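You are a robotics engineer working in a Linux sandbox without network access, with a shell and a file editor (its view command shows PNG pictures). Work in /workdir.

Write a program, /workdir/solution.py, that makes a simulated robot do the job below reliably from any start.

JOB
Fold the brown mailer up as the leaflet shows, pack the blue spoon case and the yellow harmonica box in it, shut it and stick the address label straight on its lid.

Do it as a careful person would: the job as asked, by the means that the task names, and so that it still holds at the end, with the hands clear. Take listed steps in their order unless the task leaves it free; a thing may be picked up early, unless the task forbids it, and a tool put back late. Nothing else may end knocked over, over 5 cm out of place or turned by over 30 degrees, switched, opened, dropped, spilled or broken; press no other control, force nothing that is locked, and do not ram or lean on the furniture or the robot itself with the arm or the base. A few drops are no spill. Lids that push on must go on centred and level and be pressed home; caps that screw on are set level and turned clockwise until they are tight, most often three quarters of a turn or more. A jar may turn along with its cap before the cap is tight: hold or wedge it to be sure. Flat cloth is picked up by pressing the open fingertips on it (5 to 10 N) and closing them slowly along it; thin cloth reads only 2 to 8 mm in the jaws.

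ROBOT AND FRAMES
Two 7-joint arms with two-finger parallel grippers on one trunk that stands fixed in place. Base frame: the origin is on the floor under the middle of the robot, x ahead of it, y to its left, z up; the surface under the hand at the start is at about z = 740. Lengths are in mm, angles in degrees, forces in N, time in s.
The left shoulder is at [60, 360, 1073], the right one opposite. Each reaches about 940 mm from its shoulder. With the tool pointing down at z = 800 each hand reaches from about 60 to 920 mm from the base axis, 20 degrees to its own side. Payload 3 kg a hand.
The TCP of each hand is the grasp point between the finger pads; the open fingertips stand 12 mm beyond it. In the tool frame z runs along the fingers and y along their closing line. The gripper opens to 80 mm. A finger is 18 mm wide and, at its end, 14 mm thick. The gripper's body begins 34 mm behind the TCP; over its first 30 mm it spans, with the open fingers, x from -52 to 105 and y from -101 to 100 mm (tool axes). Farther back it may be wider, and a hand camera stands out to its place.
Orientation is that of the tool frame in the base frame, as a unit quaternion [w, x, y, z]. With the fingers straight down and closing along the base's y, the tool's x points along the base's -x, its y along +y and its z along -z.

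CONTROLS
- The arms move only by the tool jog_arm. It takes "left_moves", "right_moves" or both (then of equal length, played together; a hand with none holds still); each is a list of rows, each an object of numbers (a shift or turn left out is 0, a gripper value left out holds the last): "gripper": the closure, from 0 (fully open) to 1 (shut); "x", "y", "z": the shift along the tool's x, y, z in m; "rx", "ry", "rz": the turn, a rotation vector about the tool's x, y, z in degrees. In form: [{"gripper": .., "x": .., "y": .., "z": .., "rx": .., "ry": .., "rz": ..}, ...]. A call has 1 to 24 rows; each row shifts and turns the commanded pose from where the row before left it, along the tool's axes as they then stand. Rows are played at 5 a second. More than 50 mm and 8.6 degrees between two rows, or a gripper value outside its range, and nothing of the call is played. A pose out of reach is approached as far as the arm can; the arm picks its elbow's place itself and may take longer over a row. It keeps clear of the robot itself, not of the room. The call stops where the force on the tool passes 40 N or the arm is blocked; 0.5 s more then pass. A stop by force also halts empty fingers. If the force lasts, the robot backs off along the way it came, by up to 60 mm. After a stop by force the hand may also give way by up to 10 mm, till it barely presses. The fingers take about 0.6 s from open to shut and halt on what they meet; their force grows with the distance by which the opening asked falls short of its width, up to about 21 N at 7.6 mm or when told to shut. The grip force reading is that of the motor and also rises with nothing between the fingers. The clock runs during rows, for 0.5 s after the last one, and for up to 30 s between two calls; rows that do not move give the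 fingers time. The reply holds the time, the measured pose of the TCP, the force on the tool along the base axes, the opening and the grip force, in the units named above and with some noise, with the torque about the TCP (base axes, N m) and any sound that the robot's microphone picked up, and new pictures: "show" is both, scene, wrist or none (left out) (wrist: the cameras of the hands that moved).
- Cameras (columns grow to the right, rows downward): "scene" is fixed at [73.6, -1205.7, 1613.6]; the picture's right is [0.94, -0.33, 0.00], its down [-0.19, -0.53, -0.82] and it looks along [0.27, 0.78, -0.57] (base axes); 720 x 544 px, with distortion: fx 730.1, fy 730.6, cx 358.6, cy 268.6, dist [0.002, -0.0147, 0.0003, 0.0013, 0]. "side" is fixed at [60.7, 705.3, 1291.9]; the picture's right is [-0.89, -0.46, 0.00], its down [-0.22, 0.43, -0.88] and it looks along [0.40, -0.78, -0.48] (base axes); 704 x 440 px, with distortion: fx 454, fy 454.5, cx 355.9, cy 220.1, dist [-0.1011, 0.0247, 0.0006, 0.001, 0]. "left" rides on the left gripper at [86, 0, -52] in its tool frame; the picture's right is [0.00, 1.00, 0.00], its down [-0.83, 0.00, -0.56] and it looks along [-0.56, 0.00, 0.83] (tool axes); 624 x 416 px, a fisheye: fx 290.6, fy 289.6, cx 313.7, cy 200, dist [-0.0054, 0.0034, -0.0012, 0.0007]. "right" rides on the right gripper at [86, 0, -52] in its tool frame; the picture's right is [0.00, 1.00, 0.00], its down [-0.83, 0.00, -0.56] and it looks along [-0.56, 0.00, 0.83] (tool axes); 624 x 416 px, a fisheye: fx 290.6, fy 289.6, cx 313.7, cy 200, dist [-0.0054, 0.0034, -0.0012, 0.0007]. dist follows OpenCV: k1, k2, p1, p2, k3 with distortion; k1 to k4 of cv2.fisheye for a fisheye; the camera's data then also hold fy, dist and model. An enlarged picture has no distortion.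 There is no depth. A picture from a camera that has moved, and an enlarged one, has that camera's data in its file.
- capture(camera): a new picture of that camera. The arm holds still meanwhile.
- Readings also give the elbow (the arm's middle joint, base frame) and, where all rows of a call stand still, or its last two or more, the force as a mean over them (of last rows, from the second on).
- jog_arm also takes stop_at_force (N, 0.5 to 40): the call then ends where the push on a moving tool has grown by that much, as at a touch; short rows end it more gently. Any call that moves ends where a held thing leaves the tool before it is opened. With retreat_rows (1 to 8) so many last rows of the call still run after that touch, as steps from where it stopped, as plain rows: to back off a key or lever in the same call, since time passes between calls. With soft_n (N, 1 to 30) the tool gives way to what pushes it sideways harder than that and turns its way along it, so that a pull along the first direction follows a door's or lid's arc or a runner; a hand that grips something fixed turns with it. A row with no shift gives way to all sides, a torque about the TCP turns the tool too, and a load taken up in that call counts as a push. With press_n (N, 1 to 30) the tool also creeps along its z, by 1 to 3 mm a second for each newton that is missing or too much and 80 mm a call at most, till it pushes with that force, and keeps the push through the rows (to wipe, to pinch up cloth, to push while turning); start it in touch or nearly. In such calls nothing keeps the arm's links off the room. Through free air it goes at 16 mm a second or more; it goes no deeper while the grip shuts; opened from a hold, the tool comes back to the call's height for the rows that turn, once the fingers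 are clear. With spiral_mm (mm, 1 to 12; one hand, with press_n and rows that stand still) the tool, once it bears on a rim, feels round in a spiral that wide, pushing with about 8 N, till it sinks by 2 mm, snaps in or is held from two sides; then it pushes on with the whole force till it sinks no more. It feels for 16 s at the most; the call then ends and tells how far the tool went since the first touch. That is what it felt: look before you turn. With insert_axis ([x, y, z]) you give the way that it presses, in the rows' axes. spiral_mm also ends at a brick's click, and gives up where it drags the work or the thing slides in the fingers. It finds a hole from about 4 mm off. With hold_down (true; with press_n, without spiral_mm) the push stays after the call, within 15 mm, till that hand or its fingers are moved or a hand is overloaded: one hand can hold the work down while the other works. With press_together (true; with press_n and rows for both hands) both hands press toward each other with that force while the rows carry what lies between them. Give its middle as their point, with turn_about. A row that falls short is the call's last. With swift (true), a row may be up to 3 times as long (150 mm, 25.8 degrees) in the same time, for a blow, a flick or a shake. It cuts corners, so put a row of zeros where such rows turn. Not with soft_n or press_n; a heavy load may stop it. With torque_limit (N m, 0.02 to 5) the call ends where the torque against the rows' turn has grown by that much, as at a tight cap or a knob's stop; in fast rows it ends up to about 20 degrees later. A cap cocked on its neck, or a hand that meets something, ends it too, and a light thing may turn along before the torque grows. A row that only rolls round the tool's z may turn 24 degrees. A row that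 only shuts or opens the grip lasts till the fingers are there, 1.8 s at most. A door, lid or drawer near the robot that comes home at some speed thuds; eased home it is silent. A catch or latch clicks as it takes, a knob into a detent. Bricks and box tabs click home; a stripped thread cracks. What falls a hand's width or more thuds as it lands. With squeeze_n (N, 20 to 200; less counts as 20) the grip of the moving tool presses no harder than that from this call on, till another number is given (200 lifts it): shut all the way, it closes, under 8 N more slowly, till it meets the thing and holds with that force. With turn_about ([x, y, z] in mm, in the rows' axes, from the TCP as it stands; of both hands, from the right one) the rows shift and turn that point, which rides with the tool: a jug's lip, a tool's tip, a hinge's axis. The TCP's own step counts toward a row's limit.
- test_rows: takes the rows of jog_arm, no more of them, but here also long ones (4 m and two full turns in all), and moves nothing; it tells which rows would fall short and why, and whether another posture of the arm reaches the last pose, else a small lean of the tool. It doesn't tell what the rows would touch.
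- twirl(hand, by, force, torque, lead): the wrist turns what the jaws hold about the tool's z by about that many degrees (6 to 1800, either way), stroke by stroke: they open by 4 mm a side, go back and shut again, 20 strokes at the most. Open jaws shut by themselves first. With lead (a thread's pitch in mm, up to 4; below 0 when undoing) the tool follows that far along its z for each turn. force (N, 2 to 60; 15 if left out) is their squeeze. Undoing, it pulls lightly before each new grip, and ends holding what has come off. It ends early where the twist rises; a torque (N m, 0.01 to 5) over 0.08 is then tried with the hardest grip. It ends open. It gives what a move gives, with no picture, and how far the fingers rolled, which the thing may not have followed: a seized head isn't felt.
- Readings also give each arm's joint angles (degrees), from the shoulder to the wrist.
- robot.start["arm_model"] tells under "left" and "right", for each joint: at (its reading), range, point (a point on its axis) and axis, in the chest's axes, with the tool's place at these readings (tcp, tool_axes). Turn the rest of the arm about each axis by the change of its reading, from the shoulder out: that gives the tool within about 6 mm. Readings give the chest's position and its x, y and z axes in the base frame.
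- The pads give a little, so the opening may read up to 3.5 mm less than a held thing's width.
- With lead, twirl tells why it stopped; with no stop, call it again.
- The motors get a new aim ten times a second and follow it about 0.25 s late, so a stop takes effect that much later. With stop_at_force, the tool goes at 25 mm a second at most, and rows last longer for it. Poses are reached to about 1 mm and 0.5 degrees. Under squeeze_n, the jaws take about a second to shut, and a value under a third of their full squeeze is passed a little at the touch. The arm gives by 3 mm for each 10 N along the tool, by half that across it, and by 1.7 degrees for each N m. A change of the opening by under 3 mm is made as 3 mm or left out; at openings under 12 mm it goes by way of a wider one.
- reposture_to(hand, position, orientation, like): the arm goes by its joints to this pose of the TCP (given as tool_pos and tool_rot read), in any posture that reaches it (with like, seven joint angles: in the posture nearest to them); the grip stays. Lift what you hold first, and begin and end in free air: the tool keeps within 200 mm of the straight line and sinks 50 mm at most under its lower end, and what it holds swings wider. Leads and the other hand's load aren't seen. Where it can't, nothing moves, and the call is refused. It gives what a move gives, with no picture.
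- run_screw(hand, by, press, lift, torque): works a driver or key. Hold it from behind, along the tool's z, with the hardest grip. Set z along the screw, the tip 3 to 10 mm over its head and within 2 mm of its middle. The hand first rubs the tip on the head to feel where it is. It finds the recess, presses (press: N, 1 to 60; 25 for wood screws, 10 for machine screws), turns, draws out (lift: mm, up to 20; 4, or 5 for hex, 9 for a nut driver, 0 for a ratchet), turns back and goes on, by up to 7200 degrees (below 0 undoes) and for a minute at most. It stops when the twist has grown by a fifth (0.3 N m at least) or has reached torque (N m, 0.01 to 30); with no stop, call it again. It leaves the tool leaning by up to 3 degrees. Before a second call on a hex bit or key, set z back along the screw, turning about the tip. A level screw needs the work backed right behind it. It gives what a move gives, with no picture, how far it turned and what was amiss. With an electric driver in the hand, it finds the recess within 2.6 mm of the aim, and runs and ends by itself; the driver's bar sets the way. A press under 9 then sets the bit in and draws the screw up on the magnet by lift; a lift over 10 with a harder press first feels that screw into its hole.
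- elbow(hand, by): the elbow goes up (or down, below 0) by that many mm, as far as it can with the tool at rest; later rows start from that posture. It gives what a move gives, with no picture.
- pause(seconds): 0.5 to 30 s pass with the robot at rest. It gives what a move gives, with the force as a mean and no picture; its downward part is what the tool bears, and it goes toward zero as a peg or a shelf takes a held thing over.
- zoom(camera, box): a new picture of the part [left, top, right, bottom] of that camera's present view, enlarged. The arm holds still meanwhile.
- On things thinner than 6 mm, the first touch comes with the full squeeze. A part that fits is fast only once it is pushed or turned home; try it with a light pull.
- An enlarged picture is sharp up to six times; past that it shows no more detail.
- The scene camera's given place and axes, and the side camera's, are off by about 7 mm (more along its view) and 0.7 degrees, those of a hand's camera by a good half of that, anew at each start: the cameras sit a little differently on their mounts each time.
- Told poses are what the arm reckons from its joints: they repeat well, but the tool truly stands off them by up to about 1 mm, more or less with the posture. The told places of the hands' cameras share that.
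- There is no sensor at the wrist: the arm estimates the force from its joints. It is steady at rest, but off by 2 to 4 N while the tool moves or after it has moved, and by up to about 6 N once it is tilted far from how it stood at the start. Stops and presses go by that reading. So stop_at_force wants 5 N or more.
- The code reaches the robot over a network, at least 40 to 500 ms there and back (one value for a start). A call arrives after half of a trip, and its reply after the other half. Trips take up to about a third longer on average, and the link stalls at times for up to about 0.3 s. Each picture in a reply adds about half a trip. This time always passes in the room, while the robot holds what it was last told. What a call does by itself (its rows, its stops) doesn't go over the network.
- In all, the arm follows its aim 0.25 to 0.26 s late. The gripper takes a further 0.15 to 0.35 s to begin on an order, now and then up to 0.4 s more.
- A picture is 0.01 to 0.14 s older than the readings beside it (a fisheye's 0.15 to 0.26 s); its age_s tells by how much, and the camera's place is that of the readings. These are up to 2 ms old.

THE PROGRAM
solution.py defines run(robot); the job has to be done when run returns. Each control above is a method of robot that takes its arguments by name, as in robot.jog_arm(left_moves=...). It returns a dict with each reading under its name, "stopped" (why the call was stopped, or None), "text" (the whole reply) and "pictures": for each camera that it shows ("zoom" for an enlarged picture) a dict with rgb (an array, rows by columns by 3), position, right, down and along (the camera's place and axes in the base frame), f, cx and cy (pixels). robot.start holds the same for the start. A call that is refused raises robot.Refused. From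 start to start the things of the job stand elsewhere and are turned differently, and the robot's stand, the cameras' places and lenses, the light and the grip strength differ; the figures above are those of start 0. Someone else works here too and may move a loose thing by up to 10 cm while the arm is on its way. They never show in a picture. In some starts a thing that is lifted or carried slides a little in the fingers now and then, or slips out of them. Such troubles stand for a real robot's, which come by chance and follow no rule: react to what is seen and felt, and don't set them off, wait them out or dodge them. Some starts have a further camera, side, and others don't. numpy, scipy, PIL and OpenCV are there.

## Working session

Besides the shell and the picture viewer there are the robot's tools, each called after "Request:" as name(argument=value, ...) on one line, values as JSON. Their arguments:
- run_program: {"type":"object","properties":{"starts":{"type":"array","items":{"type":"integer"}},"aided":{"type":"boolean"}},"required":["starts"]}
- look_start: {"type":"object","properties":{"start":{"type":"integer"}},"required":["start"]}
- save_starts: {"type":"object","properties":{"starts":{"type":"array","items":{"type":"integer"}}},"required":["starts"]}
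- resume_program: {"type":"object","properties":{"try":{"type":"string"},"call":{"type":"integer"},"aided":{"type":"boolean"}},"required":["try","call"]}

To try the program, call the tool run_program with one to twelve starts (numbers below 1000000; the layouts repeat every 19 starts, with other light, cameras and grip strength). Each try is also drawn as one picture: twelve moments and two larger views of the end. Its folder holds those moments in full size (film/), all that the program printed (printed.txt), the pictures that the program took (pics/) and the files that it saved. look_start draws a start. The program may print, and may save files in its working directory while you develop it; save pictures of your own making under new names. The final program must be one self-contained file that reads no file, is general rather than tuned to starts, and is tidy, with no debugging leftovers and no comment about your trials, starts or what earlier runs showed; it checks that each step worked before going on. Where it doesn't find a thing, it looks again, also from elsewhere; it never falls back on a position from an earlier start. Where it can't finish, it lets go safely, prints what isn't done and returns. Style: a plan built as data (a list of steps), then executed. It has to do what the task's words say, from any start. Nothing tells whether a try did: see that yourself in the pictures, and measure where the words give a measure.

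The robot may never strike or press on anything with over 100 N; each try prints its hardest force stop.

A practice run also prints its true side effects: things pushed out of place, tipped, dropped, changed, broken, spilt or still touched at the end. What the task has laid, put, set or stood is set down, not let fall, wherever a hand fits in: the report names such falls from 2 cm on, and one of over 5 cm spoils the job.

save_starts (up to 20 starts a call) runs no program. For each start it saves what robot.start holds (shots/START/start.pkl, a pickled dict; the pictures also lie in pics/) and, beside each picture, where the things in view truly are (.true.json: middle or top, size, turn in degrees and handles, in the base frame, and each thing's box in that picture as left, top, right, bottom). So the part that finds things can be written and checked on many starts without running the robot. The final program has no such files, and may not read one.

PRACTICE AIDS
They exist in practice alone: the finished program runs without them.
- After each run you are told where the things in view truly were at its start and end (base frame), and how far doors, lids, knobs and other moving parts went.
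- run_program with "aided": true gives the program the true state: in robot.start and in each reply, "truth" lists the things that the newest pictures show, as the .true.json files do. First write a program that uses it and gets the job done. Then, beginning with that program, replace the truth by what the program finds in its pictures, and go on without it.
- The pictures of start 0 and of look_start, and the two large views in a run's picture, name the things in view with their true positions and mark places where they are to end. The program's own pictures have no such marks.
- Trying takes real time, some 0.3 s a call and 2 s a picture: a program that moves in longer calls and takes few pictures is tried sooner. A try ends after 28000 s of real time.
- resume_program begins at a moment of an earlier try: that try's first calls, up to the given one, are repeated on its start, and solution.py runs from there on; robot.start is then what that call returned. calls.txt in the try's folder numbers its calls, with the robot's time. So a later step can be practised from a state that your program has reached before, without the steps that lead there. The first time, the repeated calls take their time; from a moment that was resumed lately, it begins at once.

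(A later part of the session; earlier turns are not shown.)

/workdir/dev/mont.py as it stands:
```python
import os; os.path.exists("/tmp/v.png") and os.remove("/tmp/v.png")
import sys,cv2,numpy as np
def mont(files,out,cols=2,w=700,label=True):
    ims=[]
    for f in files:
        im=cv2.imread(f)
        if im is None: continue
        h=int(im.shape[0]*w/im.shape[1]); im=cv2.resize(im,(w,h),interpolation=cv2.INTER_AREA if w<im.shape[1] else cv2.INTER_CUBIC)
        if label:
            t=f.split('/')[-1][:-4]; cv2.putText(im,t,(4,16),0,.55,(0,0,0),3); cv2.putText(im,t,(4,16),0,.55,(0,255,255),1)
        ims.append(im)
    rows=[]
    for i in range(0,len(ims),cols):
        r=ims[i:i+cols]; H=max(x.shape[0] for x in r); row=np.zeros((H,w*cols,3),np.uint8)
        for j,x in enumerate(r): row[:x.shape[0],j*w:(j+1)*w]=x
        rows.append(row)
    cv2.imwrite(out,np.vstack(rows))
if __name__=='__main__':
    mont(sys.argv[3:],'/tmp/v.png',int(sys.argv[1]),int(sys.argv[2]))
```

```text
truly, at the end (base frame, mm): brown mailer middle [454.0, 4.0, 741.0], turned -90.0 degrees; blue spoon case middle [494.0, 6.0, 754.0], turned -90.0 degrees; brown mailer inside top [458.0, 4.0, 743.0], turned -90.0 degrees; yellow harmonica box middle [435.0, 3.0, 755.0], turned -90.0 degrees; address label middle [451.0, -16.0, 800.0], turned -90.0 degrees; brown mailer right wall top middle [454.0, -97.0, 801.0], turned to 88.4 degrees (shut 90.0, open 0.0); brown mailer left wall top middle [454.0, 104.0, 801.0], turned to 88.2 degrees (shut 90.0, open 0.0); brown mailer right lid wing middle [454.0, -88.0, 776.0], turned to 90.4 degrees (shut 90.0, open 0.0); brown mailer left lid wing middle [454.0, 95.0, 776.0], turned to 91.8 degrees (shut 90.0, open 0.0); brown mailer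 right outer wall middle [454.0, -100.0, 771.0], turned to 89.5 degrees (shut 90.0, open 0.0); brown mailer left outer wall middle [454.0, 107.0, 771.0], turned to 89.5 degrees (shut 90.0, open 0.0); brown mailer right inner wall middle [454.0, -93.0, 772.0], turned to 90.9 degrees (shut 90.0, open 0.0); brown mailer left inner wall middle [454.0, 100.0, 772.0], turned to 91.1 degrees (shut 90.0, open 0.0); brown mailer right back ear middle [489.0, -97.0, 769.0], turned to 89.6 degrees (shut 90.0, open 0.0); brown mailer left back ear middle [489.0, 104.0, 769.0], turned to 89.6 degrees (shut 90.0, open 0.0); brown mailer right front ear middle [418.0, -96.0, 770.0], turned to 89.6 degrees (shut 90.0, open 0.0)
truly, parts that move: brown mailer left lid wing turns from 90 (shut) to 0 (open) degrees: 0 at the start, -1.4 to 161 on the way, 91.8 at the end; brown mailer left back ear turns from 90 (shut) to 0 (open) degrees: 0 at the start, 0 to 156.2 on the way, 89.6 at the end; brown mailer right lid wing turns from 90 (shut) to 0 (open) degrees: 0 at the start, -1.5 to 158.5 on the way, 90.4 at the end; brown mailer tuck flap turns from 90 (shut) to 0 (open) degrees: -0 at the start, -0.4 to 113.5 on the way, 88 at the end; brown mailer lid turns from 90 (shut) to 0 (open) degrees: 0 at the start, -110.5 to 91.5 on the way, 91.5 at the end; brown mailer left inner wall turns from 90 (shut) to 0 (open) degrees: 0 at the start, -0.1 to 110.2 on the way, 91.1 at the end; brown mailer left wall top turns from 90 (shut) to 0 (open) degrees: 0 at the start, 0 to 99.5 on the way, 88.2 at the end; brown mailer left outer wall turns from 90 (shut) to 0 (open) degrees: 0 at the start, 0 to 90.4 on the way, 89.5 at the end
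lay the blank square: stopped in row 7 (left hand): the force on the tool passed its limit at 40 N (the readings are from after the stop); the commanded pose is now the measured one
The mailer is folded, packed, shut and labelled.

start 133: the program ran to its end; ended at 824 s after 452 calls; force stops 0; side effects: none; picture: runs/119_start133/film.png
truly, at the start (base frame, mm): brown mailer middle [456.0, -198.0, 741.0], turned -41.0 degrees; blue spoon case middle [379.0, 305.0, 756.0], turned -179.0 degrees; brown mailer inside top [458.0, -195.0, 743.0], turned -41.0 degrees; yellow harmonica box middle [376.0, 217.0, 757.0], turned 174.0 degrees; address label middle [411.0, -522.0, 815.0], turned -59.0 degrees; brown mailer left lid wing middle [493.0, 18.0, 741.0], turned to 0.0 degrees (shut 90.0, open 0.0); brown mailer tuck flap middle [636.0, 8.0, 741.0], turned to -0.0 degrees (shut 90.0, open 0.0); brown mailer right wall top middle [581.0, -307.0, 741.0], turned to 0.0 degrees (shut 90.0, open 0.0); brown mailer right outer wall middle [556.0, -285.0, 741.0], turned to 0.0 degrees (shut 90.0, open 0.0); brown mailer lid middle [578.0, -58.0, 741.0], turned to 0.0 degrees (shut 90.0, open 0.0); brown mailer right inner wall middle [605.0, -328.0, 741.0], turned to 0.0 degrees (shut 90.0, open 0.0); brown mailer right front ear middle [492.0, -352.0, 741.0], turned to -0.0 degrees (shut 90.0, open 0.0); brown mailer left back ear middle [420.0, -44.0, 741.0], turned to 0.0 degrees (shut 90.0, open 0.0); sold tray middle [378.0, 261.0, 745.0], turned 178.0 degrees; label feeder middle [442.0, -503.0, 777.0], turned -59.0 degrees; brown mailer right back ear middle [613.0, -213.0, 741.0], turned to 0.0 degrees (shut 90.0, open 0.0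)
truly, at the end (base frame, mm): brown mailer middle [461.0, -35.0, 741.0], turned -89.0 degrees; blue spoon case middle [501.0, -31.0, 754.0], turned 92.0 degrees; brown mailer inside top [465.0, -35.0, 743.0], turned -89.0 degrees; yellow harmonica box middle [442.0, -36.0, 755.0], turned 92.0 degrees; address label middle [459.0, -54.0, 800.0], turned -89.0 degrees; brown mailer right wall top middle [463.0, -135.0, 801.0], turned to 87.7 degrees (shut 90.0, open 0.0); brown mailer left wall top middle [459.0, 66.0, 801.0], turned to 88.0 degrees (shut 90.0, open 0.0); brown mailer right lid wing middle [463.0, -125.0, 776.0], turned to 93.0 degrees (shut 90.0, open 0.0); brown mailer left lid wing middle [459.0, 57.0, 776.0], turned to 90.9 degrees (shut 90.0, open 0.0); brown mailer right outer wall middle [463.0, -138.0, 771.0], turned to 89.5 degrees (shut 90.0, open 0.0); brown mailer right inner wall middle [463.0, -131.0, 772.0], turned to 91.6 degrees (shut 90.0, open 0.0); brown mailer left outer wall middle [459.0, 69.0, 771.0], turned to 89.5 degrees (shut 90.0, open 0.0); brown mailer left inner wall middle [459.0, 62.0, 772.0], turned to 91.3 degrees (shut 90.0, open 0.0); brown mailer left back ear middle [494.0, 66.0, 769.0], turned to 89.6 degrees (shut 90.0, open 0.0); brown mailer right back ear middle [498.0, -134.0, 769.0], turned to 89.6 degrees (shut 90.0, open 0.0); brown mailer right front ear middle [428.0, -136.0, 770.0], turned to 89.6 degrees (shut 90.0, open 0.0)
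truly, parts that move: brown mailer left lid wing turns from 90 (shut) to 0 (open) degrees: 0 at the start, -1.5 to 159.1 on the way, 90.9 at the end; brown mailer tuck flap turns from 90 (shut) to 0 (open) degrees: -0 at the start, -0 to 112.9 on the way, 88 at the end; brown mailer right wall top turns from 90 (shut) to 0 (open) degrees: 0 at the start, 0 to 99.4 on the way, 87.7 at the end; brown mailer right outer wall turns from 90 (shut) to 0 (open) degrees: 0 at the start, 0 to 90.4 on the way, 89.5 at the end; brown mailer lid turns from 90 (shut) to 0 (open) degrees: 0 at the start, -109.6 to 91.5 on the way, 91.5 at the end; brown mailer right inner wall turns from 90 (shut) to 0 (open) degrees: 0 at the start, 0 to 107.9 on the way, 91.6 at the end; brown mailer right front ear turns from 90 (shut) to 0 (open) degrees: -0 at the start, -64.9 to 155.1 on the way, 89.6 at the end; brown mailer left back ear turns from 90 (shut) to 0 (open) degrees: 0 at the start, 0 to 156.4 on the way, 89.6 at the end
The mailer is folded, packed, shut and labelled.

start 134: the program ran to its end; ended at 833 s after 431 calls; force stops 0; side effects: none; picture: runs/119_start134/film.png
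truly, at the start (base frame, mm): brown mailer middle [467.0, -89.0, 741.0], turned -38.0 degrees; blue spoon case middle [525.0, 376.0, 756.0], turned 158.0 degrees; brown mailer inside top [470.0, -86.0, 743.0], turned -38.0 degrees; yellow harmonica box middle [489.0, 296.0, 757.0], turned 151.0 degrees; address label middle [418.0, -453.0, 815.0], turned -110.0 degrees; brown mailer right inner wall middle [624.0, -211.0, 741.0], turned to 0.0 degrees (shut 90.0, open 0.0); brown mailer right wall top middle [599.0, -191.0, 741.0], turned to 0.0 degrees (shut 90.0, open 0.0); brown mailer right front ear middle [513.0, -241.0, 741.0], turned to -0.0 degrees (shut 90.0, open 0.0); brown mailer right outer wall middle [573.0, -171.0, 741.0], turned to 0.0 degrees (shut 90.0, open 0.0); brown mailer right back ear middle [626.0, -95.0, 741.0], turned to 0.0 degrees (shut 90.0, open 0.0); label feeder middle [451.0, -464.0, 777.0], turned -110.0 degrees; sold tray middle [507.0, 336.0, 745.0], turned 155.0 degrees; brown mailer front wall middle [410.0, -163.0, 741.0], turned to 0.0 degrees (shut 90.0, open 0.0); brown mailer left lid wing middle [492.0, 128.0, 741.0], turned to 0.0 degrees (shut 90.0, open 0.0); mailer leaflet middle [887.0, -89.0, 873.0], turned -83.0 degrees; brown mailer right lid wing middle [672.0, -11.0, 741.0], turned to 0.0 degrees (shut 90.0, open 0.0)
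truly, at the end (base frame, mm): brown mailer middle [461.0, 9.0, 741.0], turned -90.0 degrees; blue spoon case middle [500.0, 10.0, 754.0], turned 90.0 degrees; brown mailer inside top [465.0, 9.0, 743.0], turned -90.0 degrees; yellow harmonica box middle [442.0, 7.0, 755.0], turned 90.0 degrees; address label middle [458.0, -11.0, 800.0], turned -89.0 degrees; brown mailer left wall top middle [462.0, 109.0, 801.0], turned to 88.7 degrees (shut 90.0, open 0.0); brown mailer right wall top middle [461.0, -91.0, 801.0], turned to 88.2 degrees (shut 90.0, open 0.0); brown mailer left lid wing middle [462.0, 100.0, 776.0], turned to 93.0 degrees (shut 90.0, open 0.0); brown mailer right lid wing middle [461.0, -82.0, 776.0], turned to 91.3 degrees (shut 90.0, open 0.0); brown mailer left outer wall middle [462.0, 113.0, 771.0], turned to 89.5 degrees (shut 90.0, open 0.0); brown mailer right outer wall middle [461.0, -94.0, 771.0], turned to 89.5 degrees (shut 90.0, open 0.0); brown mailer left inner wall middle [462.0, 106.0, 772.0], turned to 90.6 degrees (shut 90.0, open 0.0); brown mailer right inner wall middle [461.0, -87.0, 772.0], turned to 91.1 degrees (shut 90.0, open 0.0); brown mailer right back ear middle [496.0, -91.0, 769.0], turned to 89.6 degrees (shut 90.0, open 0.0); brown mailer left back ear middle [497.0, 109.0, 769.0], turned to 89.6 degrees (shut 90.0, open 0.0); brown mailer left front ear middle [426.0, 110.0, 770.0], turned to 89.6 degrees (shut 90.0, open 0.0)
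truly, parts that move: brown mailer right inner wall turns from 90 (shut) to 0 (open) degrees: 0 at the start, 0 to 111 on the way, 91.1 at the end; brown mailer right wall top turns from 90 (shut) to 0 (open) degrees: 0 at the start, 0 to 99.3 on the way, 88.2 at the end; brown mailer right front ear turns from 90 (shut) to 0 (open) degrees: -0 at the start, -52.6 to 157.9 on the way, 89.6 at the end; brown mailer right outer wall turns from 90 (shut) to 0 (open) degrees: 0 at the start, 0 to 90.4 on the way, 89.5 at the end; brown mailer right back ear turns from 90 (shut) to 0 (open) degrees: 0 at the start, 0 to 155.1 on the way, 89.6 at the end; brown mailer front wall turns from 90 (shut) to 0 (open) degrees: 0 at the start, 0 to 153.3 on the way, 89.5 at the end; brown mailer left lid wing turns from 90 (shut) to 0 (open) degrees: 0 at the start, -1.5 to 162.3 on the way, 93 at the end; brown mailer right lid wing turns from 90 (shut) to 0 (open) degrees: 0 at the start, -1.4 to 159.9 on the way, 91.3 at the end
The mailer is folded, packed, shut and labelled.

start 135: the program ran to its end; ended at 792 s after 452 calls; force stops 0; side effects: none; picture: runs/119_start135/film.png
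truly, at the start (base frame, mm): brown mailer middle [379.0, -101.0, 741.0], turned -88.0 degrees; blue spoon case middle [537.0, 272.0, 756.0], turned 67.0 degrees; brown mailer inside top [383.0, -101.0, 743.0], turned -88.0 degrees; yellow harmonica box middle [458.0, 311.0, 757.0], turned 60.0 degrees; address label middle [393.0, -478.0, 815.0], turned -58.0 degrees; brown mailer right lid wing middle [570.0, -208.0, 741.0], turned to 0.0 degrees (shut 90.0, open 0.0); brown mailer left lid wing middle [562.0, 19.0, 741.0], turned to 0.0 degrees (shut 90.0, open 0.0); brown mailer right back ear middle [476.0, -226.0, 741.0], turned to 0.0 degrees (shut 90.0, open 0.0); sold tray middle [497.0, 292.0, 745.0], turned 64.0 degrees; brown mailer left back ear middle [467.0, 31.0, 741.0], turned to 0.0 degrees (shut 90.0, open 0.0); brown mailer tuck flap middle [653.0, -91.0, 741.0], turned to -0.0 degrees (shut 90.0, open 0.0); brown mailer lid middle [564.0, -95.0, 741.0], turned to 0.0 degrees (shut 90.0, open 0.0); label feeder middle [423.0, -459.0, 777.0], turned -58.0 degrees; brown mailer left inner wall middle [372.0, 97.0, 741.0], turned to 0.0 degrees (shut 90.0, open 0.0); brown mailer right inner wall middle [386.0, -299.0, 741.0], turned to 0.0 degrees (shut 90.0, open 0.0); brown mailer left wall top middle [373.0, 65.0, 741.0], turned to 0.0 degrees (shut 90.0, open 0.0)
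truly, at the end (base frame, mm): brown mailer middle [454.0, -5.0, 741.0], turned -90.0 degrees; blue spoon case middle [494.0, -5.0, 754.0], turned 91.0 degrees; brown mailer inside top [458.0, -5.0, 743.0], turned -90.0 degrees; yellow harmonica box middle [433.0, -7.0, 755.0], turned 92.0 degrees; address label middle [452.0, -23.0, 800.0], turned -90.0 degrees; brown mailer left wall top middle [453.0, 95.0, 801.0], turned to 88.2 degrees (shut 90.0, open 0.0); brown mailer right wall top middle [455.0, -105.0, 801.0], turned to 88.6 degrees (shut 90.0, open 0.0); brown mailer left lid wing middle [454.0, 87.0, 776.0], turned to 89.9 degrees (shut 90.0, open 0.0); brown mailer right lid wing middle [455.0, -98.0, 776.0], turned to 89.1 degrees (shut 90.0, open 0.0); brown mailer left outer wall middle [453.0, 98.0, 771.0], turned to 89.5 degrees (shut 90.0, open 0.0); brown mailer right outer wall middle [455.0, -109.0, 771.0], turned to 89.5 degrees (shut 90.0, open 0.0); brown mailer left inner wall middle [454.0, 91.0, 772.0], turned to 91.1 degrees (shut 90.0, open 0.0); brown mailer right inner wall middle [455.0, -102.0, 772.0], turned to 90.7 degrees (shut 90.0, open 0.0); brown mailer left back ear middle [489.0, 95.0, 769.0], turned to 89.6 degrees (shut 90.0, open 0.0); brown mailer right back ear middle [490.0, -105.0, 769.0], turned to 89.6 degrees (shut 90.0, open 0.0); brown mailer right front ear middle [419.0, -106.0, 770.0], turned to 89.6 degrees (shut 90.0, open 0.0)
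truly, parts that move: brown mailer right lid wing turns from 90 (shut) to 0 (open) degrees: 0 at the start, -1.5 to 156.9 on the way, 89.1 at the end; brown mailer left lid wing turns from 90 (shut) to 0 (open) degrees: 0 at the start, -1.5 to 157.9 on the way, 89.9 at the end; brown mailer right back ear turns from 90 (shut) to 0 (open) degrees: 0 at the start, 0 to 154.4 on the way, 89.6 at the end; brown mailer left back ear turns from 90 (shut) to 0 (open) degrees: 0 at the start, 0 to 155.9 on the way, 89.6 at the end; brown mailer tuck flap turns from 90 (shut) to 0 (open) degrees: -0 at the start, -0 to 113.4 on the way, 88 at the end; brown mailer lid turns from 90 (shut) to 0 (open) degrees: 0 at the start, -110.4 to 91.5 on the way, 91.5 at the end; brown mailer left inner wall turns from 90 (shut) to 0 (open) degrees: 0 at the start, 0 to 108.2 on the way, 91.1 at the end; brown mailer right inner wall turns from 90 (shut) to 0 (open) degrees: 0 at the start, 0 to 107.6 on the way, 90.7 at the end
The mailer is folded, packed, shut and labelled.

start 136: the program ran to its end; ended at 897 s after 479 calls; force stops 0; side effects: none; picture: runs/119_start136/film.png
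truly, at the start (base frame, mm): brown mailer middle [431.0, 33.0, 741.0], turned -118.0 degrees; blue spoon case middle [530.0, 390.0, 756.0], turned 94.0 degrees; brown mailer inside top [434.0, 31.0, 743.0], turned -118.0 degrees; yellow harmonica box middle [442.0, 388.0, 757.0], turned 87.0 degrees; address label middle [354.0, -429.0, 815.0], turned -58.0 degrees; brown mailer left inner wall middle [523.0, 208.0, 741.0], turned to 0.0 degrees (shut 90.0, open 0.0); sold tray middle [486.0, 389.0, 745.0], turned 91.0 degrees; brown mailer left wall top middle [508.0, 179.0, 741.0], turned to 0.0 degrees (shut 90.0, open 0.0); brown mailer left outer wall middle [493.0, 150.0, 741.0], turned to 0.0 degrees (shut 90.0, open 0.0); brown mailer left back ear middle [572.0, 103.0, 741.0], turned to 0.0 degrees (shut 90.0, open 0.0); brown mailer left front ear middle [409.0, 189.0, 741.0], turned to -0.0 degrees (shut 90.0, open 0.0); brown mailer right lid wing middle [543.0, -155.0, 741.0], turned to 0.0 degrees (shut 90.0, open 0.0); brown mailer tuck flap middle [673.0, -95.0, 741.0], turned to -0.0 degrees (shut 90.0, open 0.0); brown mailer lid middle [595.0, -54.0, 741.0], turned to 0.0 degrees (shut 90.0, open 0.0); brown mailer right back ear middle [452.0, -124.0, 741.0], turned to 0.0 degrees (shut 90.0, open 0.0); brown mailer left lid wing middle [649.0, 46.0, 741.0], turned to 0.0 degrees (shut 90.0, open 0.0)
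truly, at the end (base frame, mm): brown mailer middle [459.0, 2.0, 741.0], turned -89.0 degrees; blue spoon case middle [499.0, 3.0, 754.0], turned 91.0 degrees; brown mailer inside top [463.0, 2.0, 743.0], turned -89.0 degrees; yellow harmonica box middle [440.0, 2.0, 755.0], turned 92.0 degrees; address label middle [457.0, -19.0, 800.0], turned -89.0 degrees; brown mailer left wall top middle [457.0, 103.0, 801.0], turned to 88.7 degrees (shut 90.0, open 0.0); brown mailer right wall top middle [461.0, -98.0, 801.0], turned to 87.1 degrees (shut 90.0, open 0.0); brown mailer left lid wing middle [457.0, 92.0, 776.0], turned to 96.1 degrees (shut 90.0, open 0.0); brown mailer right lid wing middle [461.0, -88.0, 776.0], turned to 94.2 degrees (shut 90.0, open 0.0); brown mailer left outer wall middle [457.0, 106.0, 771.0], turned to 89.5 degrees (shut 90.0, open 0.0); brown mailer right outer wall middle [461.0, -101.0, 771.0], turned to 89.5 degrees (shut 90.0, open 0.0); brown mailer left inner wall middle [457.0, 99.0, 772.0], turned to 90.6 degrees (shut 90.0, open 0.0); brown mailer right inner wall middle [460.0, -94.0, 772.0], turned to 92.2 degrees (shut 90.0, open 0.0); brown mailer left back ear middle [492.0, 103.0, 769.0], turned to 89.6 degrees (shut 90.0, open 0.0); brown mailer right back ear middle [496.0, -97.0, 769.0], turned to 89.6 degrees (shut 90.0, open 0.0); brown mailer left front ear middle [421.0, 102.0, 770.0], turned to 89.6 degrees (shut 90.0, open 0.0)
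truly, parts that move: brown mailer left inner wall turns from 90 (shut) to 0 (open) degrees: 0 at the start, 0 to 110.8 on the way, 90.6 at the end; brown mailer left wall top turns from 90 (shut) to 0 (open) degrees: 0 at the start, 0 to 99.2 on the way, 88.7 at the end; brown mailer left outer wall turns from 90 (shut) to 0 (open) degrees: 0 at the start, 0 to 90.4 on the way, 89.5 at the end; brown mailer left back ear turns from 90 (shut) to 0 (open) degrees: 0 at the start, 0 to 156 on the way, 89.6 at the end; brown mailer left front ear turns from 90 (shut) to 0 (open) degrees: -0 at the start, -70.5 to 155.7 on the way, 89.6 at the end; brown mailer right lid wing turns from 90 (shut) to 0 (open) degrees: 0 at the start, -1.5 to 165.2 on the way, 94.2 at the end; brown mailer tuck flap turns from 90 (shut) to 0 (open) degrees: -0 at the start, -0 to 112.4 on the way, 88 at the end; brown mailer lid turns from 90 (shut) to 0 (open) degrees: 0 at the start, -110.2 to 91.5 on the way, 91.5 at the end
The mailer is folded, packed, shut and labelled.

start 137: the program ran to its end; ended at 855 s after 448 calls; force stops 0; side effects: none; picture: runs/119_start137/film.png
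truly, at the start (base frame, mm): brown mailer middle [523.0, -222.0, 741.0], turned -7.0 degrees; blue spoon case middle [560.0, 266.0, 756.0], turned 102.0 degrees; brown mailer inside top [524.0, -218.0, 743.0], turned -7.0 degrees; yellow harmonica box middle [473.0, 253.0, 757.0], turned 95.0 degrees; address label middle [430.0, -492.0, 815.0], turned -96.0 degrees; brown mailer front wall middle [512.0, -315.0, 741.0], turned to 0.0 degrees (shut 90.0, open 0.0); brown mailer left front ear middle [384.0, -298.0, 741.0], turned to -0.0 degrees (shut 90.0, open 0.0); brown mailer right front ear middle [640.0, -329.0, 741.0], turned to -0.0 degrees (shut 90.0, open 0.0); brown mailer left outer wall middle [391.0, -206.0, 741.0], turned to 0.0 degrees (shut 90.0, open 0.0); brown mailer right outer wall middle [655.0, -238.0, 741.0], turned to 0.0 degrees (shut 90.0, open 0.0); brown mailer back wall middle [535.0, -129.0, 741.0], turned to -0.0 degrees (shut 90.0, open 0.0); brown mailer tuck flap middle [556.0, 50.0, 741.0], turned to -0.0 degrees (shut 90.0, open 0.0); brown mailer left wall top middle [359.0, -202.0, 741.0], turned to 0.0 degrees (shut 90.0, open 0.0); label feeder middle [465.0, -496.0, 777.0], turned -96.0 degrees; sold tray middle [516.0, 260.0, 745.0], turned 99.0 degrees; brown mailer right wall top middle [688.0, -242.0, 741.0], turned to 0.0 degrees (shut 90.0, open 0.0)
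truly, at the end (base frame, mm): brown mailer middle [469.0, -24.0, 741.0], turned -89.0 degrees; blue spoon case middle [509.0, -25.0, 754.0], turned 90.0 degrees; brown mailer inside top [473.0, -24.0, 743.0], turned -89.0 degrees; yellow harmonica box middle [452.0, -26.0, 755.0], turned 92.0 degrees; address label middle [468.0, -43.0, 800.0], turned -90.0 degrees; brown mailer right wall top middle [470.0, -124.0, 801.0], turned to 88.3 degrees (shut 90.0, open 0.0); brown mailer left wall top middle [467.0, 76.0, 801.0], turned to 84.6 degrees (shut 90.0, open 0.0); brown mailer right lid wing middle [470.0, -116.0, 776.0], turned to 90.2 degrees (shut 90.0, open 0.0); brown mailer left lid wing middle [468.0, 67.0, 776.0], turned to 92.9 degrees (shut 90.0, open 0.0); brown mailer right outer wall middle [471.0, -128.0, 771.0], turned to 89.5 degrees (shut 90.0, open 0.0); brown mailer left outer wall middle [467.0, 80.0, 771.0], turned to 89.6 degrees (shut 90.0, open 0.0); brown mailer left inner wall middle [467.0, 72.0, 772.0], turned to 94.6 degrees (shut 90.0, open 0.0); brown mailer right inner wall middle [470.0, -120.0, 772.0], turned to 91.0 degrees (shut 90.0, open 0.0); brown mailer left back ear middle [502.0, 77.0, 769.0], turned to 89.6 degrees (shut 90.0, open 0.0); brown mailer right back ear middle [506.0, -124.0, 769.0], turned to 89.6 degrees (shut 90.0, open 0.0); brown mailer right front ear middle [435.0, -125.0, 770.0], turned to 89.6 degrees (shut 90.0, open 0.0)
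truly, parts that move: brown mailer front wall turns from 90 (shut) to 0 (open) degrees: 0 at the start, 0 to 150.2 on the way, 89.8 at the end; brown mailer left front ear turns from 90 (shut) to 0 (open) degrees: -0 at the start, -41.4 to 155.3 on the way, 89.6 at the end; brown mailer right front ear turns from 90 (shut) to 0 (open) degrees: -0 at the start, -41.4 to 154.1 on the way, 89.6 at the end; brown mailer left outer wall turns from 90 (shut) to 0 (open) degrees: 0 at the start, 0 to 90.4 on the way, 89.6 at the end; brown mailer right outer wall turns from 90 (shut) to 0 (open) degrees: 0 at the start, 0 to 90.4 on the way, 89.5 at the end; brown mailer back wall turns from 90 (shut) to 0 (open) degrees: -0 at the start, -0.1 to 106.7 on the way, 90.6 at the end; brown mailer tuck flap turns from 90 (shut) to 0 (open) degrees: -0 at the start, -0 to 113.2 on the way, 88 at the end; brown mailer left wall top turns from 90 (shut) to 0 (open) degrees: 0 at the start, 0 to 99.4 on the way, 84.6 at the end
The mailer is folded, packed, shut and labelled.

start 138: the program ran to its end; ended at 891 s after 490 calls; force stops 1, the hardest at 40 N; side effects: none; picture: runs/119_start138/film.png
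truly, at the start (base frame, mm): brown mailer middle [354.0, -90.0, 741.0], turned -118.0 degrees; blue spoon case middle [344.0, 321.0, 756.0], turned -156.0 degrees; brown mailer inside top [357.0, -92.0, 743.0], turned -118.0 degrees; yellow harmonica box middle [376.0, 239.0, 757.0], turned -163.0 degrees; address label middle [327.0, -431.0, 815.0], turned -115.0 degrees; brown mailer right lid wing middle [465.0, -279.0, 741.0], turned to 0.0 degrees (shut 90.0, open 0.0); brown mailer tuck flap middle [595.0, -220.0, 741.0], turned to -0.0 degrees (shut 90.0, open 0.0); brown mailer lid middle [517.0, -178.0, 741.0], turned to 0.0 degrees (shut 90.0, open 0.0); brown mailer right back ear middle [374.0, -247.0, 741.0], turned to 0.0 degrees (shut 90.0, open 0.0); brown mailer back wall middle [436.0, -135.0, 741.0], turned to -0.0 degrees (shut 90.0, open 0.0); brown mailer left lid wing middle [573.0, -79.0, 741.0], turned to 0.0 degrees (shut 90.0, open 0.0); label feeder middle [359.0, -447.0, 777.0], turned -115.0 degrees; brown mailer right outer wall middle [291.0, -207.0, 741.0], turned to 0.0 degrees (shut 90.0, open 0.0); brown mailer left back ear middle [496.0, -21.0, 741.0], turned to 0.0 degrees (shut 90.0, open 0.0); brown mailer right wall top middle [275.0, -236.0, 741.0], turned to 0.0 degrees (shut 90.0, open 0.0); brown mailer right inner wall middle [260.0, -265.0, 741.0], turned to 0.0 degrees (shut 90.0, open 0.0)
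truly, at the end (base frame, mm): brown mailer middle [462.0, -8.0, 741.0], turned -91.0 degrees; blue spoon case middle [502.0, -11.0, 754.0], turned 89.0 degrees; brown mailer inside top [466.0, -8.0, 743.0], turned -91.0 degrees; yellow harmonica box middle [440.0, -8.0, 755.0], turned 89.0 degrees; address label middle [458.0, -28.0, 800.0], turned -93.0 degrees; brown mailer left wall top middle [463.0, 92.0, 801.0], turned to 87.7 degrees (shut 90.0, open 0.0); brown mailer right wall top middle [460.0, -108.0, 801.0], turned to 88.8 degrees (shut 90.0, open 0.0); brown mailer left lid wing middle [463.0, 83.0, 776.0], turned to 91.8 degrees (shut 90.0, open 0.0); brown mailer right lid wing middle [460.0, -99.0, 776.0], turned to 92.3 degrees (shut 90.0, open 0.0); brown mailer left outer wall middle [464.0, 95.0, 771.0], turned to 89.5 degrees (shut 90.0, open 0.0); brown mailer right outer wall middle [460.0, -112.0, 771.0], turned to 89.5 degrees (shut 90.0, open 0.0); brown mailer left inner wall middle [463.0, 88.0, 772.0], turned to 91.6 degrees (shut 90.0, open 0.0); brown mailer right inner wall middle [460.0, -104.0, 772.0], turned to 90.5 degrees (shut 90.0, open 0.0); brown mailer right back ear middle [495.0, -109.0, 769.0], turned to 89.6 degrees (shut 90.0, open 0.0); brown mailer left back ear middle [499.0, 91.0, 769.0], turned to 89.6 degrees (shut 90.0, open 0.0); brown mailer left front ear middle [428.0, 93.0, 770.0], turned to 89.6 degrees (shut 90.0, open 0.0)
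truly, parts that move: brown mailer right lid wing turns from 90 (shut) to 0 (open) degrees: 0 at the start, -1.4 to 162.3 on the way, 92.3 at the end; brown mailer tuck flap turns from 90 (shut) to 0 (open) degrees: -0 at the start, -0 to 113.1 on the way, 88 at the end; brown mailer lid turns from 90 (shut) to 0 (open) degrees: 0 at the start, -109.8 to 91.5 on the way, 91.5 at the end; brown mailer right back ear turns from 90 (shut) to 0 (open) degrees: 0 at the start, 0 to 153.9 on the way, 89.6 at the end; brown mailer back wall turns from 90 (shut) to 0 (open) degrees: -0 at the start, -0 to 107.1 on the way, 90.6 at the end; brown mailer left lid wing turns from 90 (shut) to 0 (open) degrees: 0 at the start, -1.5 to 160.7 on the way, 91.8 at the end; brown mailer right outer wall turns from 90 (shut) to 0 (open) degrees: 0 at the start, 0 to 90.4 on the way, 89.5 at the end; brown mailer left back ear turns from 90 (shut) to 0 (open) degrees: 0 at the start, 0 to 156.2 on the way, 89.6 at the end
raise the front wall: stopped in row 6 (left hand): the force on the tool passed its limit at 40 N (the readings are from after the stop); the commanded pose is now the measured one
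The mailer is folded, packed, shut and labelled.
```

```bash
cd /workdir; files=""; for s in 124 126 127 128 129 130 133 134 135 136 137 138; do f=$(ls runs/119_start$s/pics/*_right.png | tail -1); files="$files $f"; done; python3 dev/mont.py 4 390 $files; cp /tmp/v.png /tmp/ends119.png; ls runs/119_start128/pics | grep png | tail -28 | tr '\n' ' '; echo; cmp solution.py runs/119_start138/solution.py && cmp solution.py runs/118_start115/solution.py && echo same; grep -c '#@' solution.py; grep -nE "open\(|pickle|truth|imwrite|\.save" solution.py; grep -n "print(" solution.py
```

```text
341_left.png 357_left.png 365_left.png 371_left.png 372_right.png 384_left.png 388_left.png 391_left.png 404_left.png 405_right.png 413_left.png 416_left.png 419_left.png 434_left.png 441_left.png 442_right.png 461_right.png 482_left.png 483_right.png 486_left.png 487_right.png 490_right.png 500_left.png 505_left.png 520_left.png 521_right.png 539_left.png 540_right.png 
same
0
537:def footprint(outlines):
746:    job.clear = free_table(bare, footprint(MAILER.loops(job.box, {}, UP * 2000)))
750:        job.clear &= ~footprint([upright(job.seen[LABEL.name]).world([(u, v, 0) for u, v in oblong(-62, 62, -26, 97)])])
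1529:                print(f"the {NAME[side]} hand could not draw back: {trouble}")
1544:                print(f"{step.name}: {trouble}")
1547:            print("Not done:", "; ".join(rest.name for rest in PLAN[number:]))
1549:    print("The mailer is folded, packed, shut and labelled.")
```

View /tmp/ends119.png

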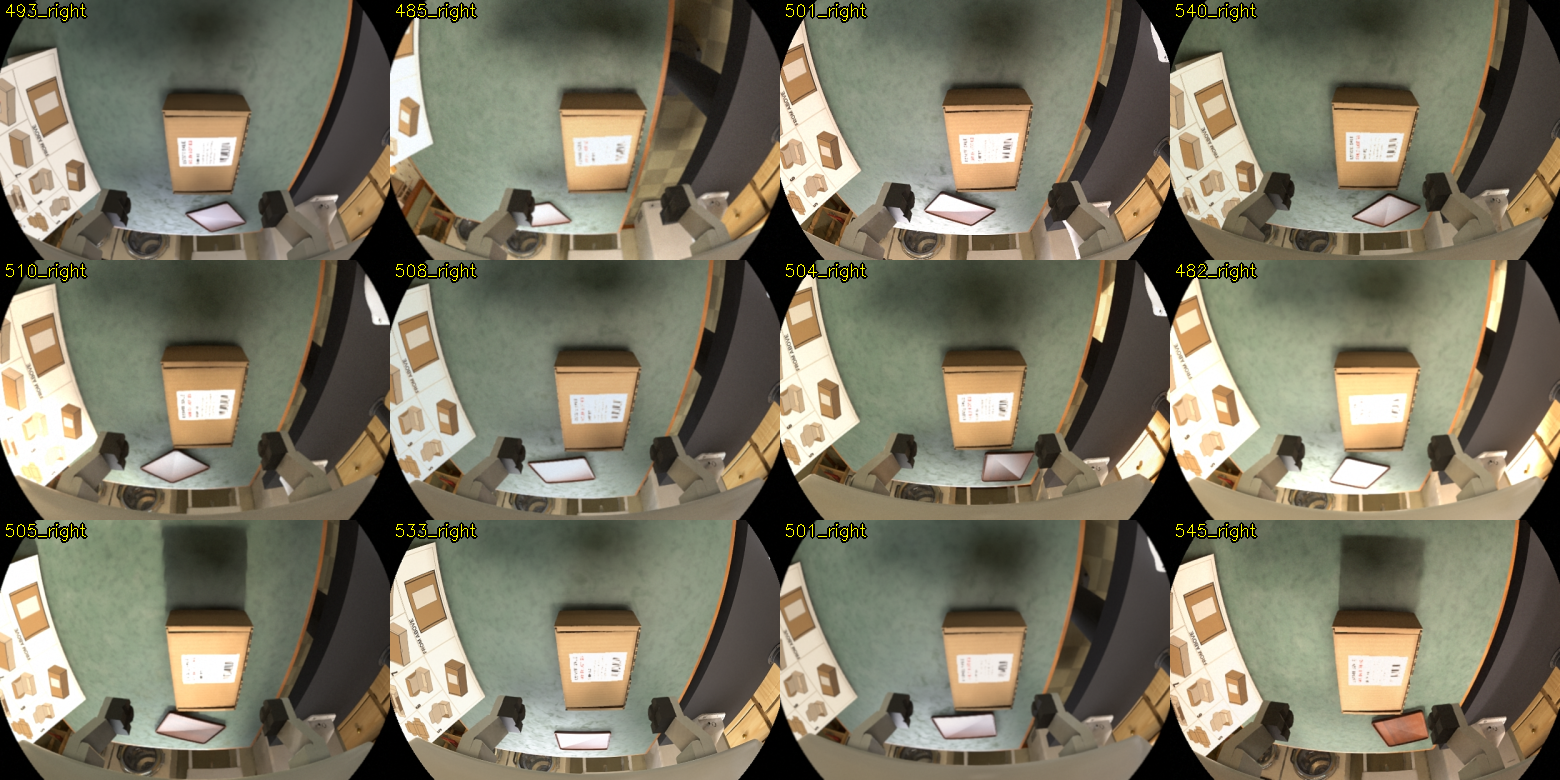

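```bash
cd /workdir; A=runs/119_start128/pics; python3 dev/mont.py 3 480 $A/388_left.png $A/391_left.png $A/404_left.png $A/413_left.png $A/416_left.png $A/434_left.png; awk '$1>=345 && $1<=372' runs/119_start128/calls.txt | tr '\n' ';'; echo; for s in 129 138 130; do echo "-- $s"; ls runs/119_start$s/pics | grep png | head -24 | tr '\n' ' '; echo; done
```

```text
345 645.5 s jog_arm;346 646.6 s pause;347 647.9 s jog_arm;348 650.9 s jog_arm;349 652.3 s jog_arm;350 655.6 s jog_arm;351 658.8 s jog_arm;352 661.1 s jog_arm;353 662.4 s reposture_to;354 664.0 s reposture_to;355 665.1 s pause;356 665.2 s capture;357 665.5 s capture;358 668.2 s jog_arm;359 669.4 s jog_arm;360 671.9 s jog_arm;361 673.4 s jog_arm;362 675.6 s jog_arm;363 676.8 s pause;364 676.9 s capture;365 679.4 s jog_arm;366 680.5 s pause;367 680.7 s capture;368 682.0 s jog_arm;369 683.1 s pause;370 683.2 s capture;371 684.6 s jog_arm;372 686.4 s jog_arm;
-- 129
000_left.png 000_right.png 000_scene.png 000_side.png 003_left.png 004_right.png 011_left.png 012_right.png 017_left.png 018_right.png 026_left.png 027_right.png 044_left.png 045_right.png 060_left.png 061_right.png 101_left.png 102_right.png 113_right.png 130_right.png 156_left.png 157_right.png 167_right.png 184_right.png 
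-- 138
000_left.png 000_right.png 000_scene.png 000_side.png 003_left.png 004_right.png 011_left.png 012_right.png 017_left.png 018_right.png 024_left.png 025_right.png 041_left.png 042_right.png 058_left.png 059_right.png 097_left.png 098_right.png 136_left.png 137_right.png 146_right.png 162_right.png 187_left.png 188_right.png 
-- 130
000_left.png 000_right.png 000_scene.png 000_side.png 003_left.png 004_right.png 011_left.png 012_right.png 015_left.png 016_right.png 022_left.png 023_right.png 038_left.png 039_right.png 045_left.png 046_right.png 064_left.png 065_right.png 102_left.png 103_right.png 113_right.png 130_right.png 154_left.png 155_right.png 
```

View /tmp/v.png

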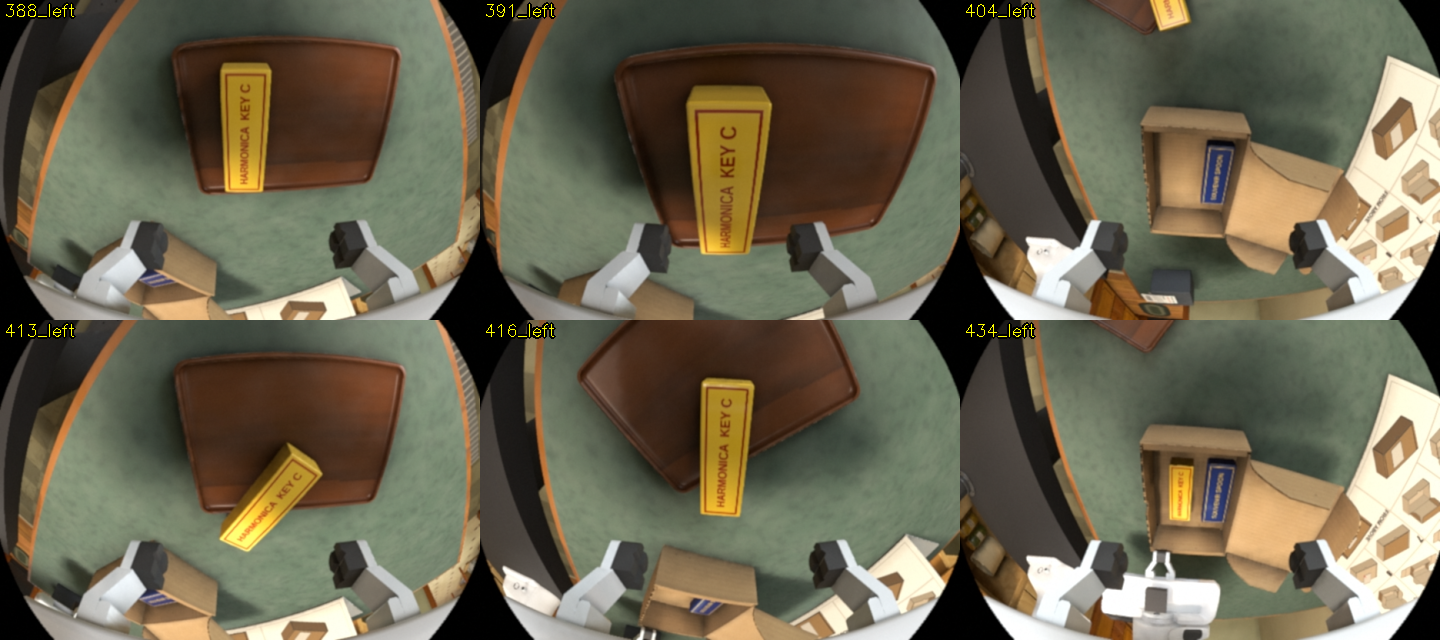

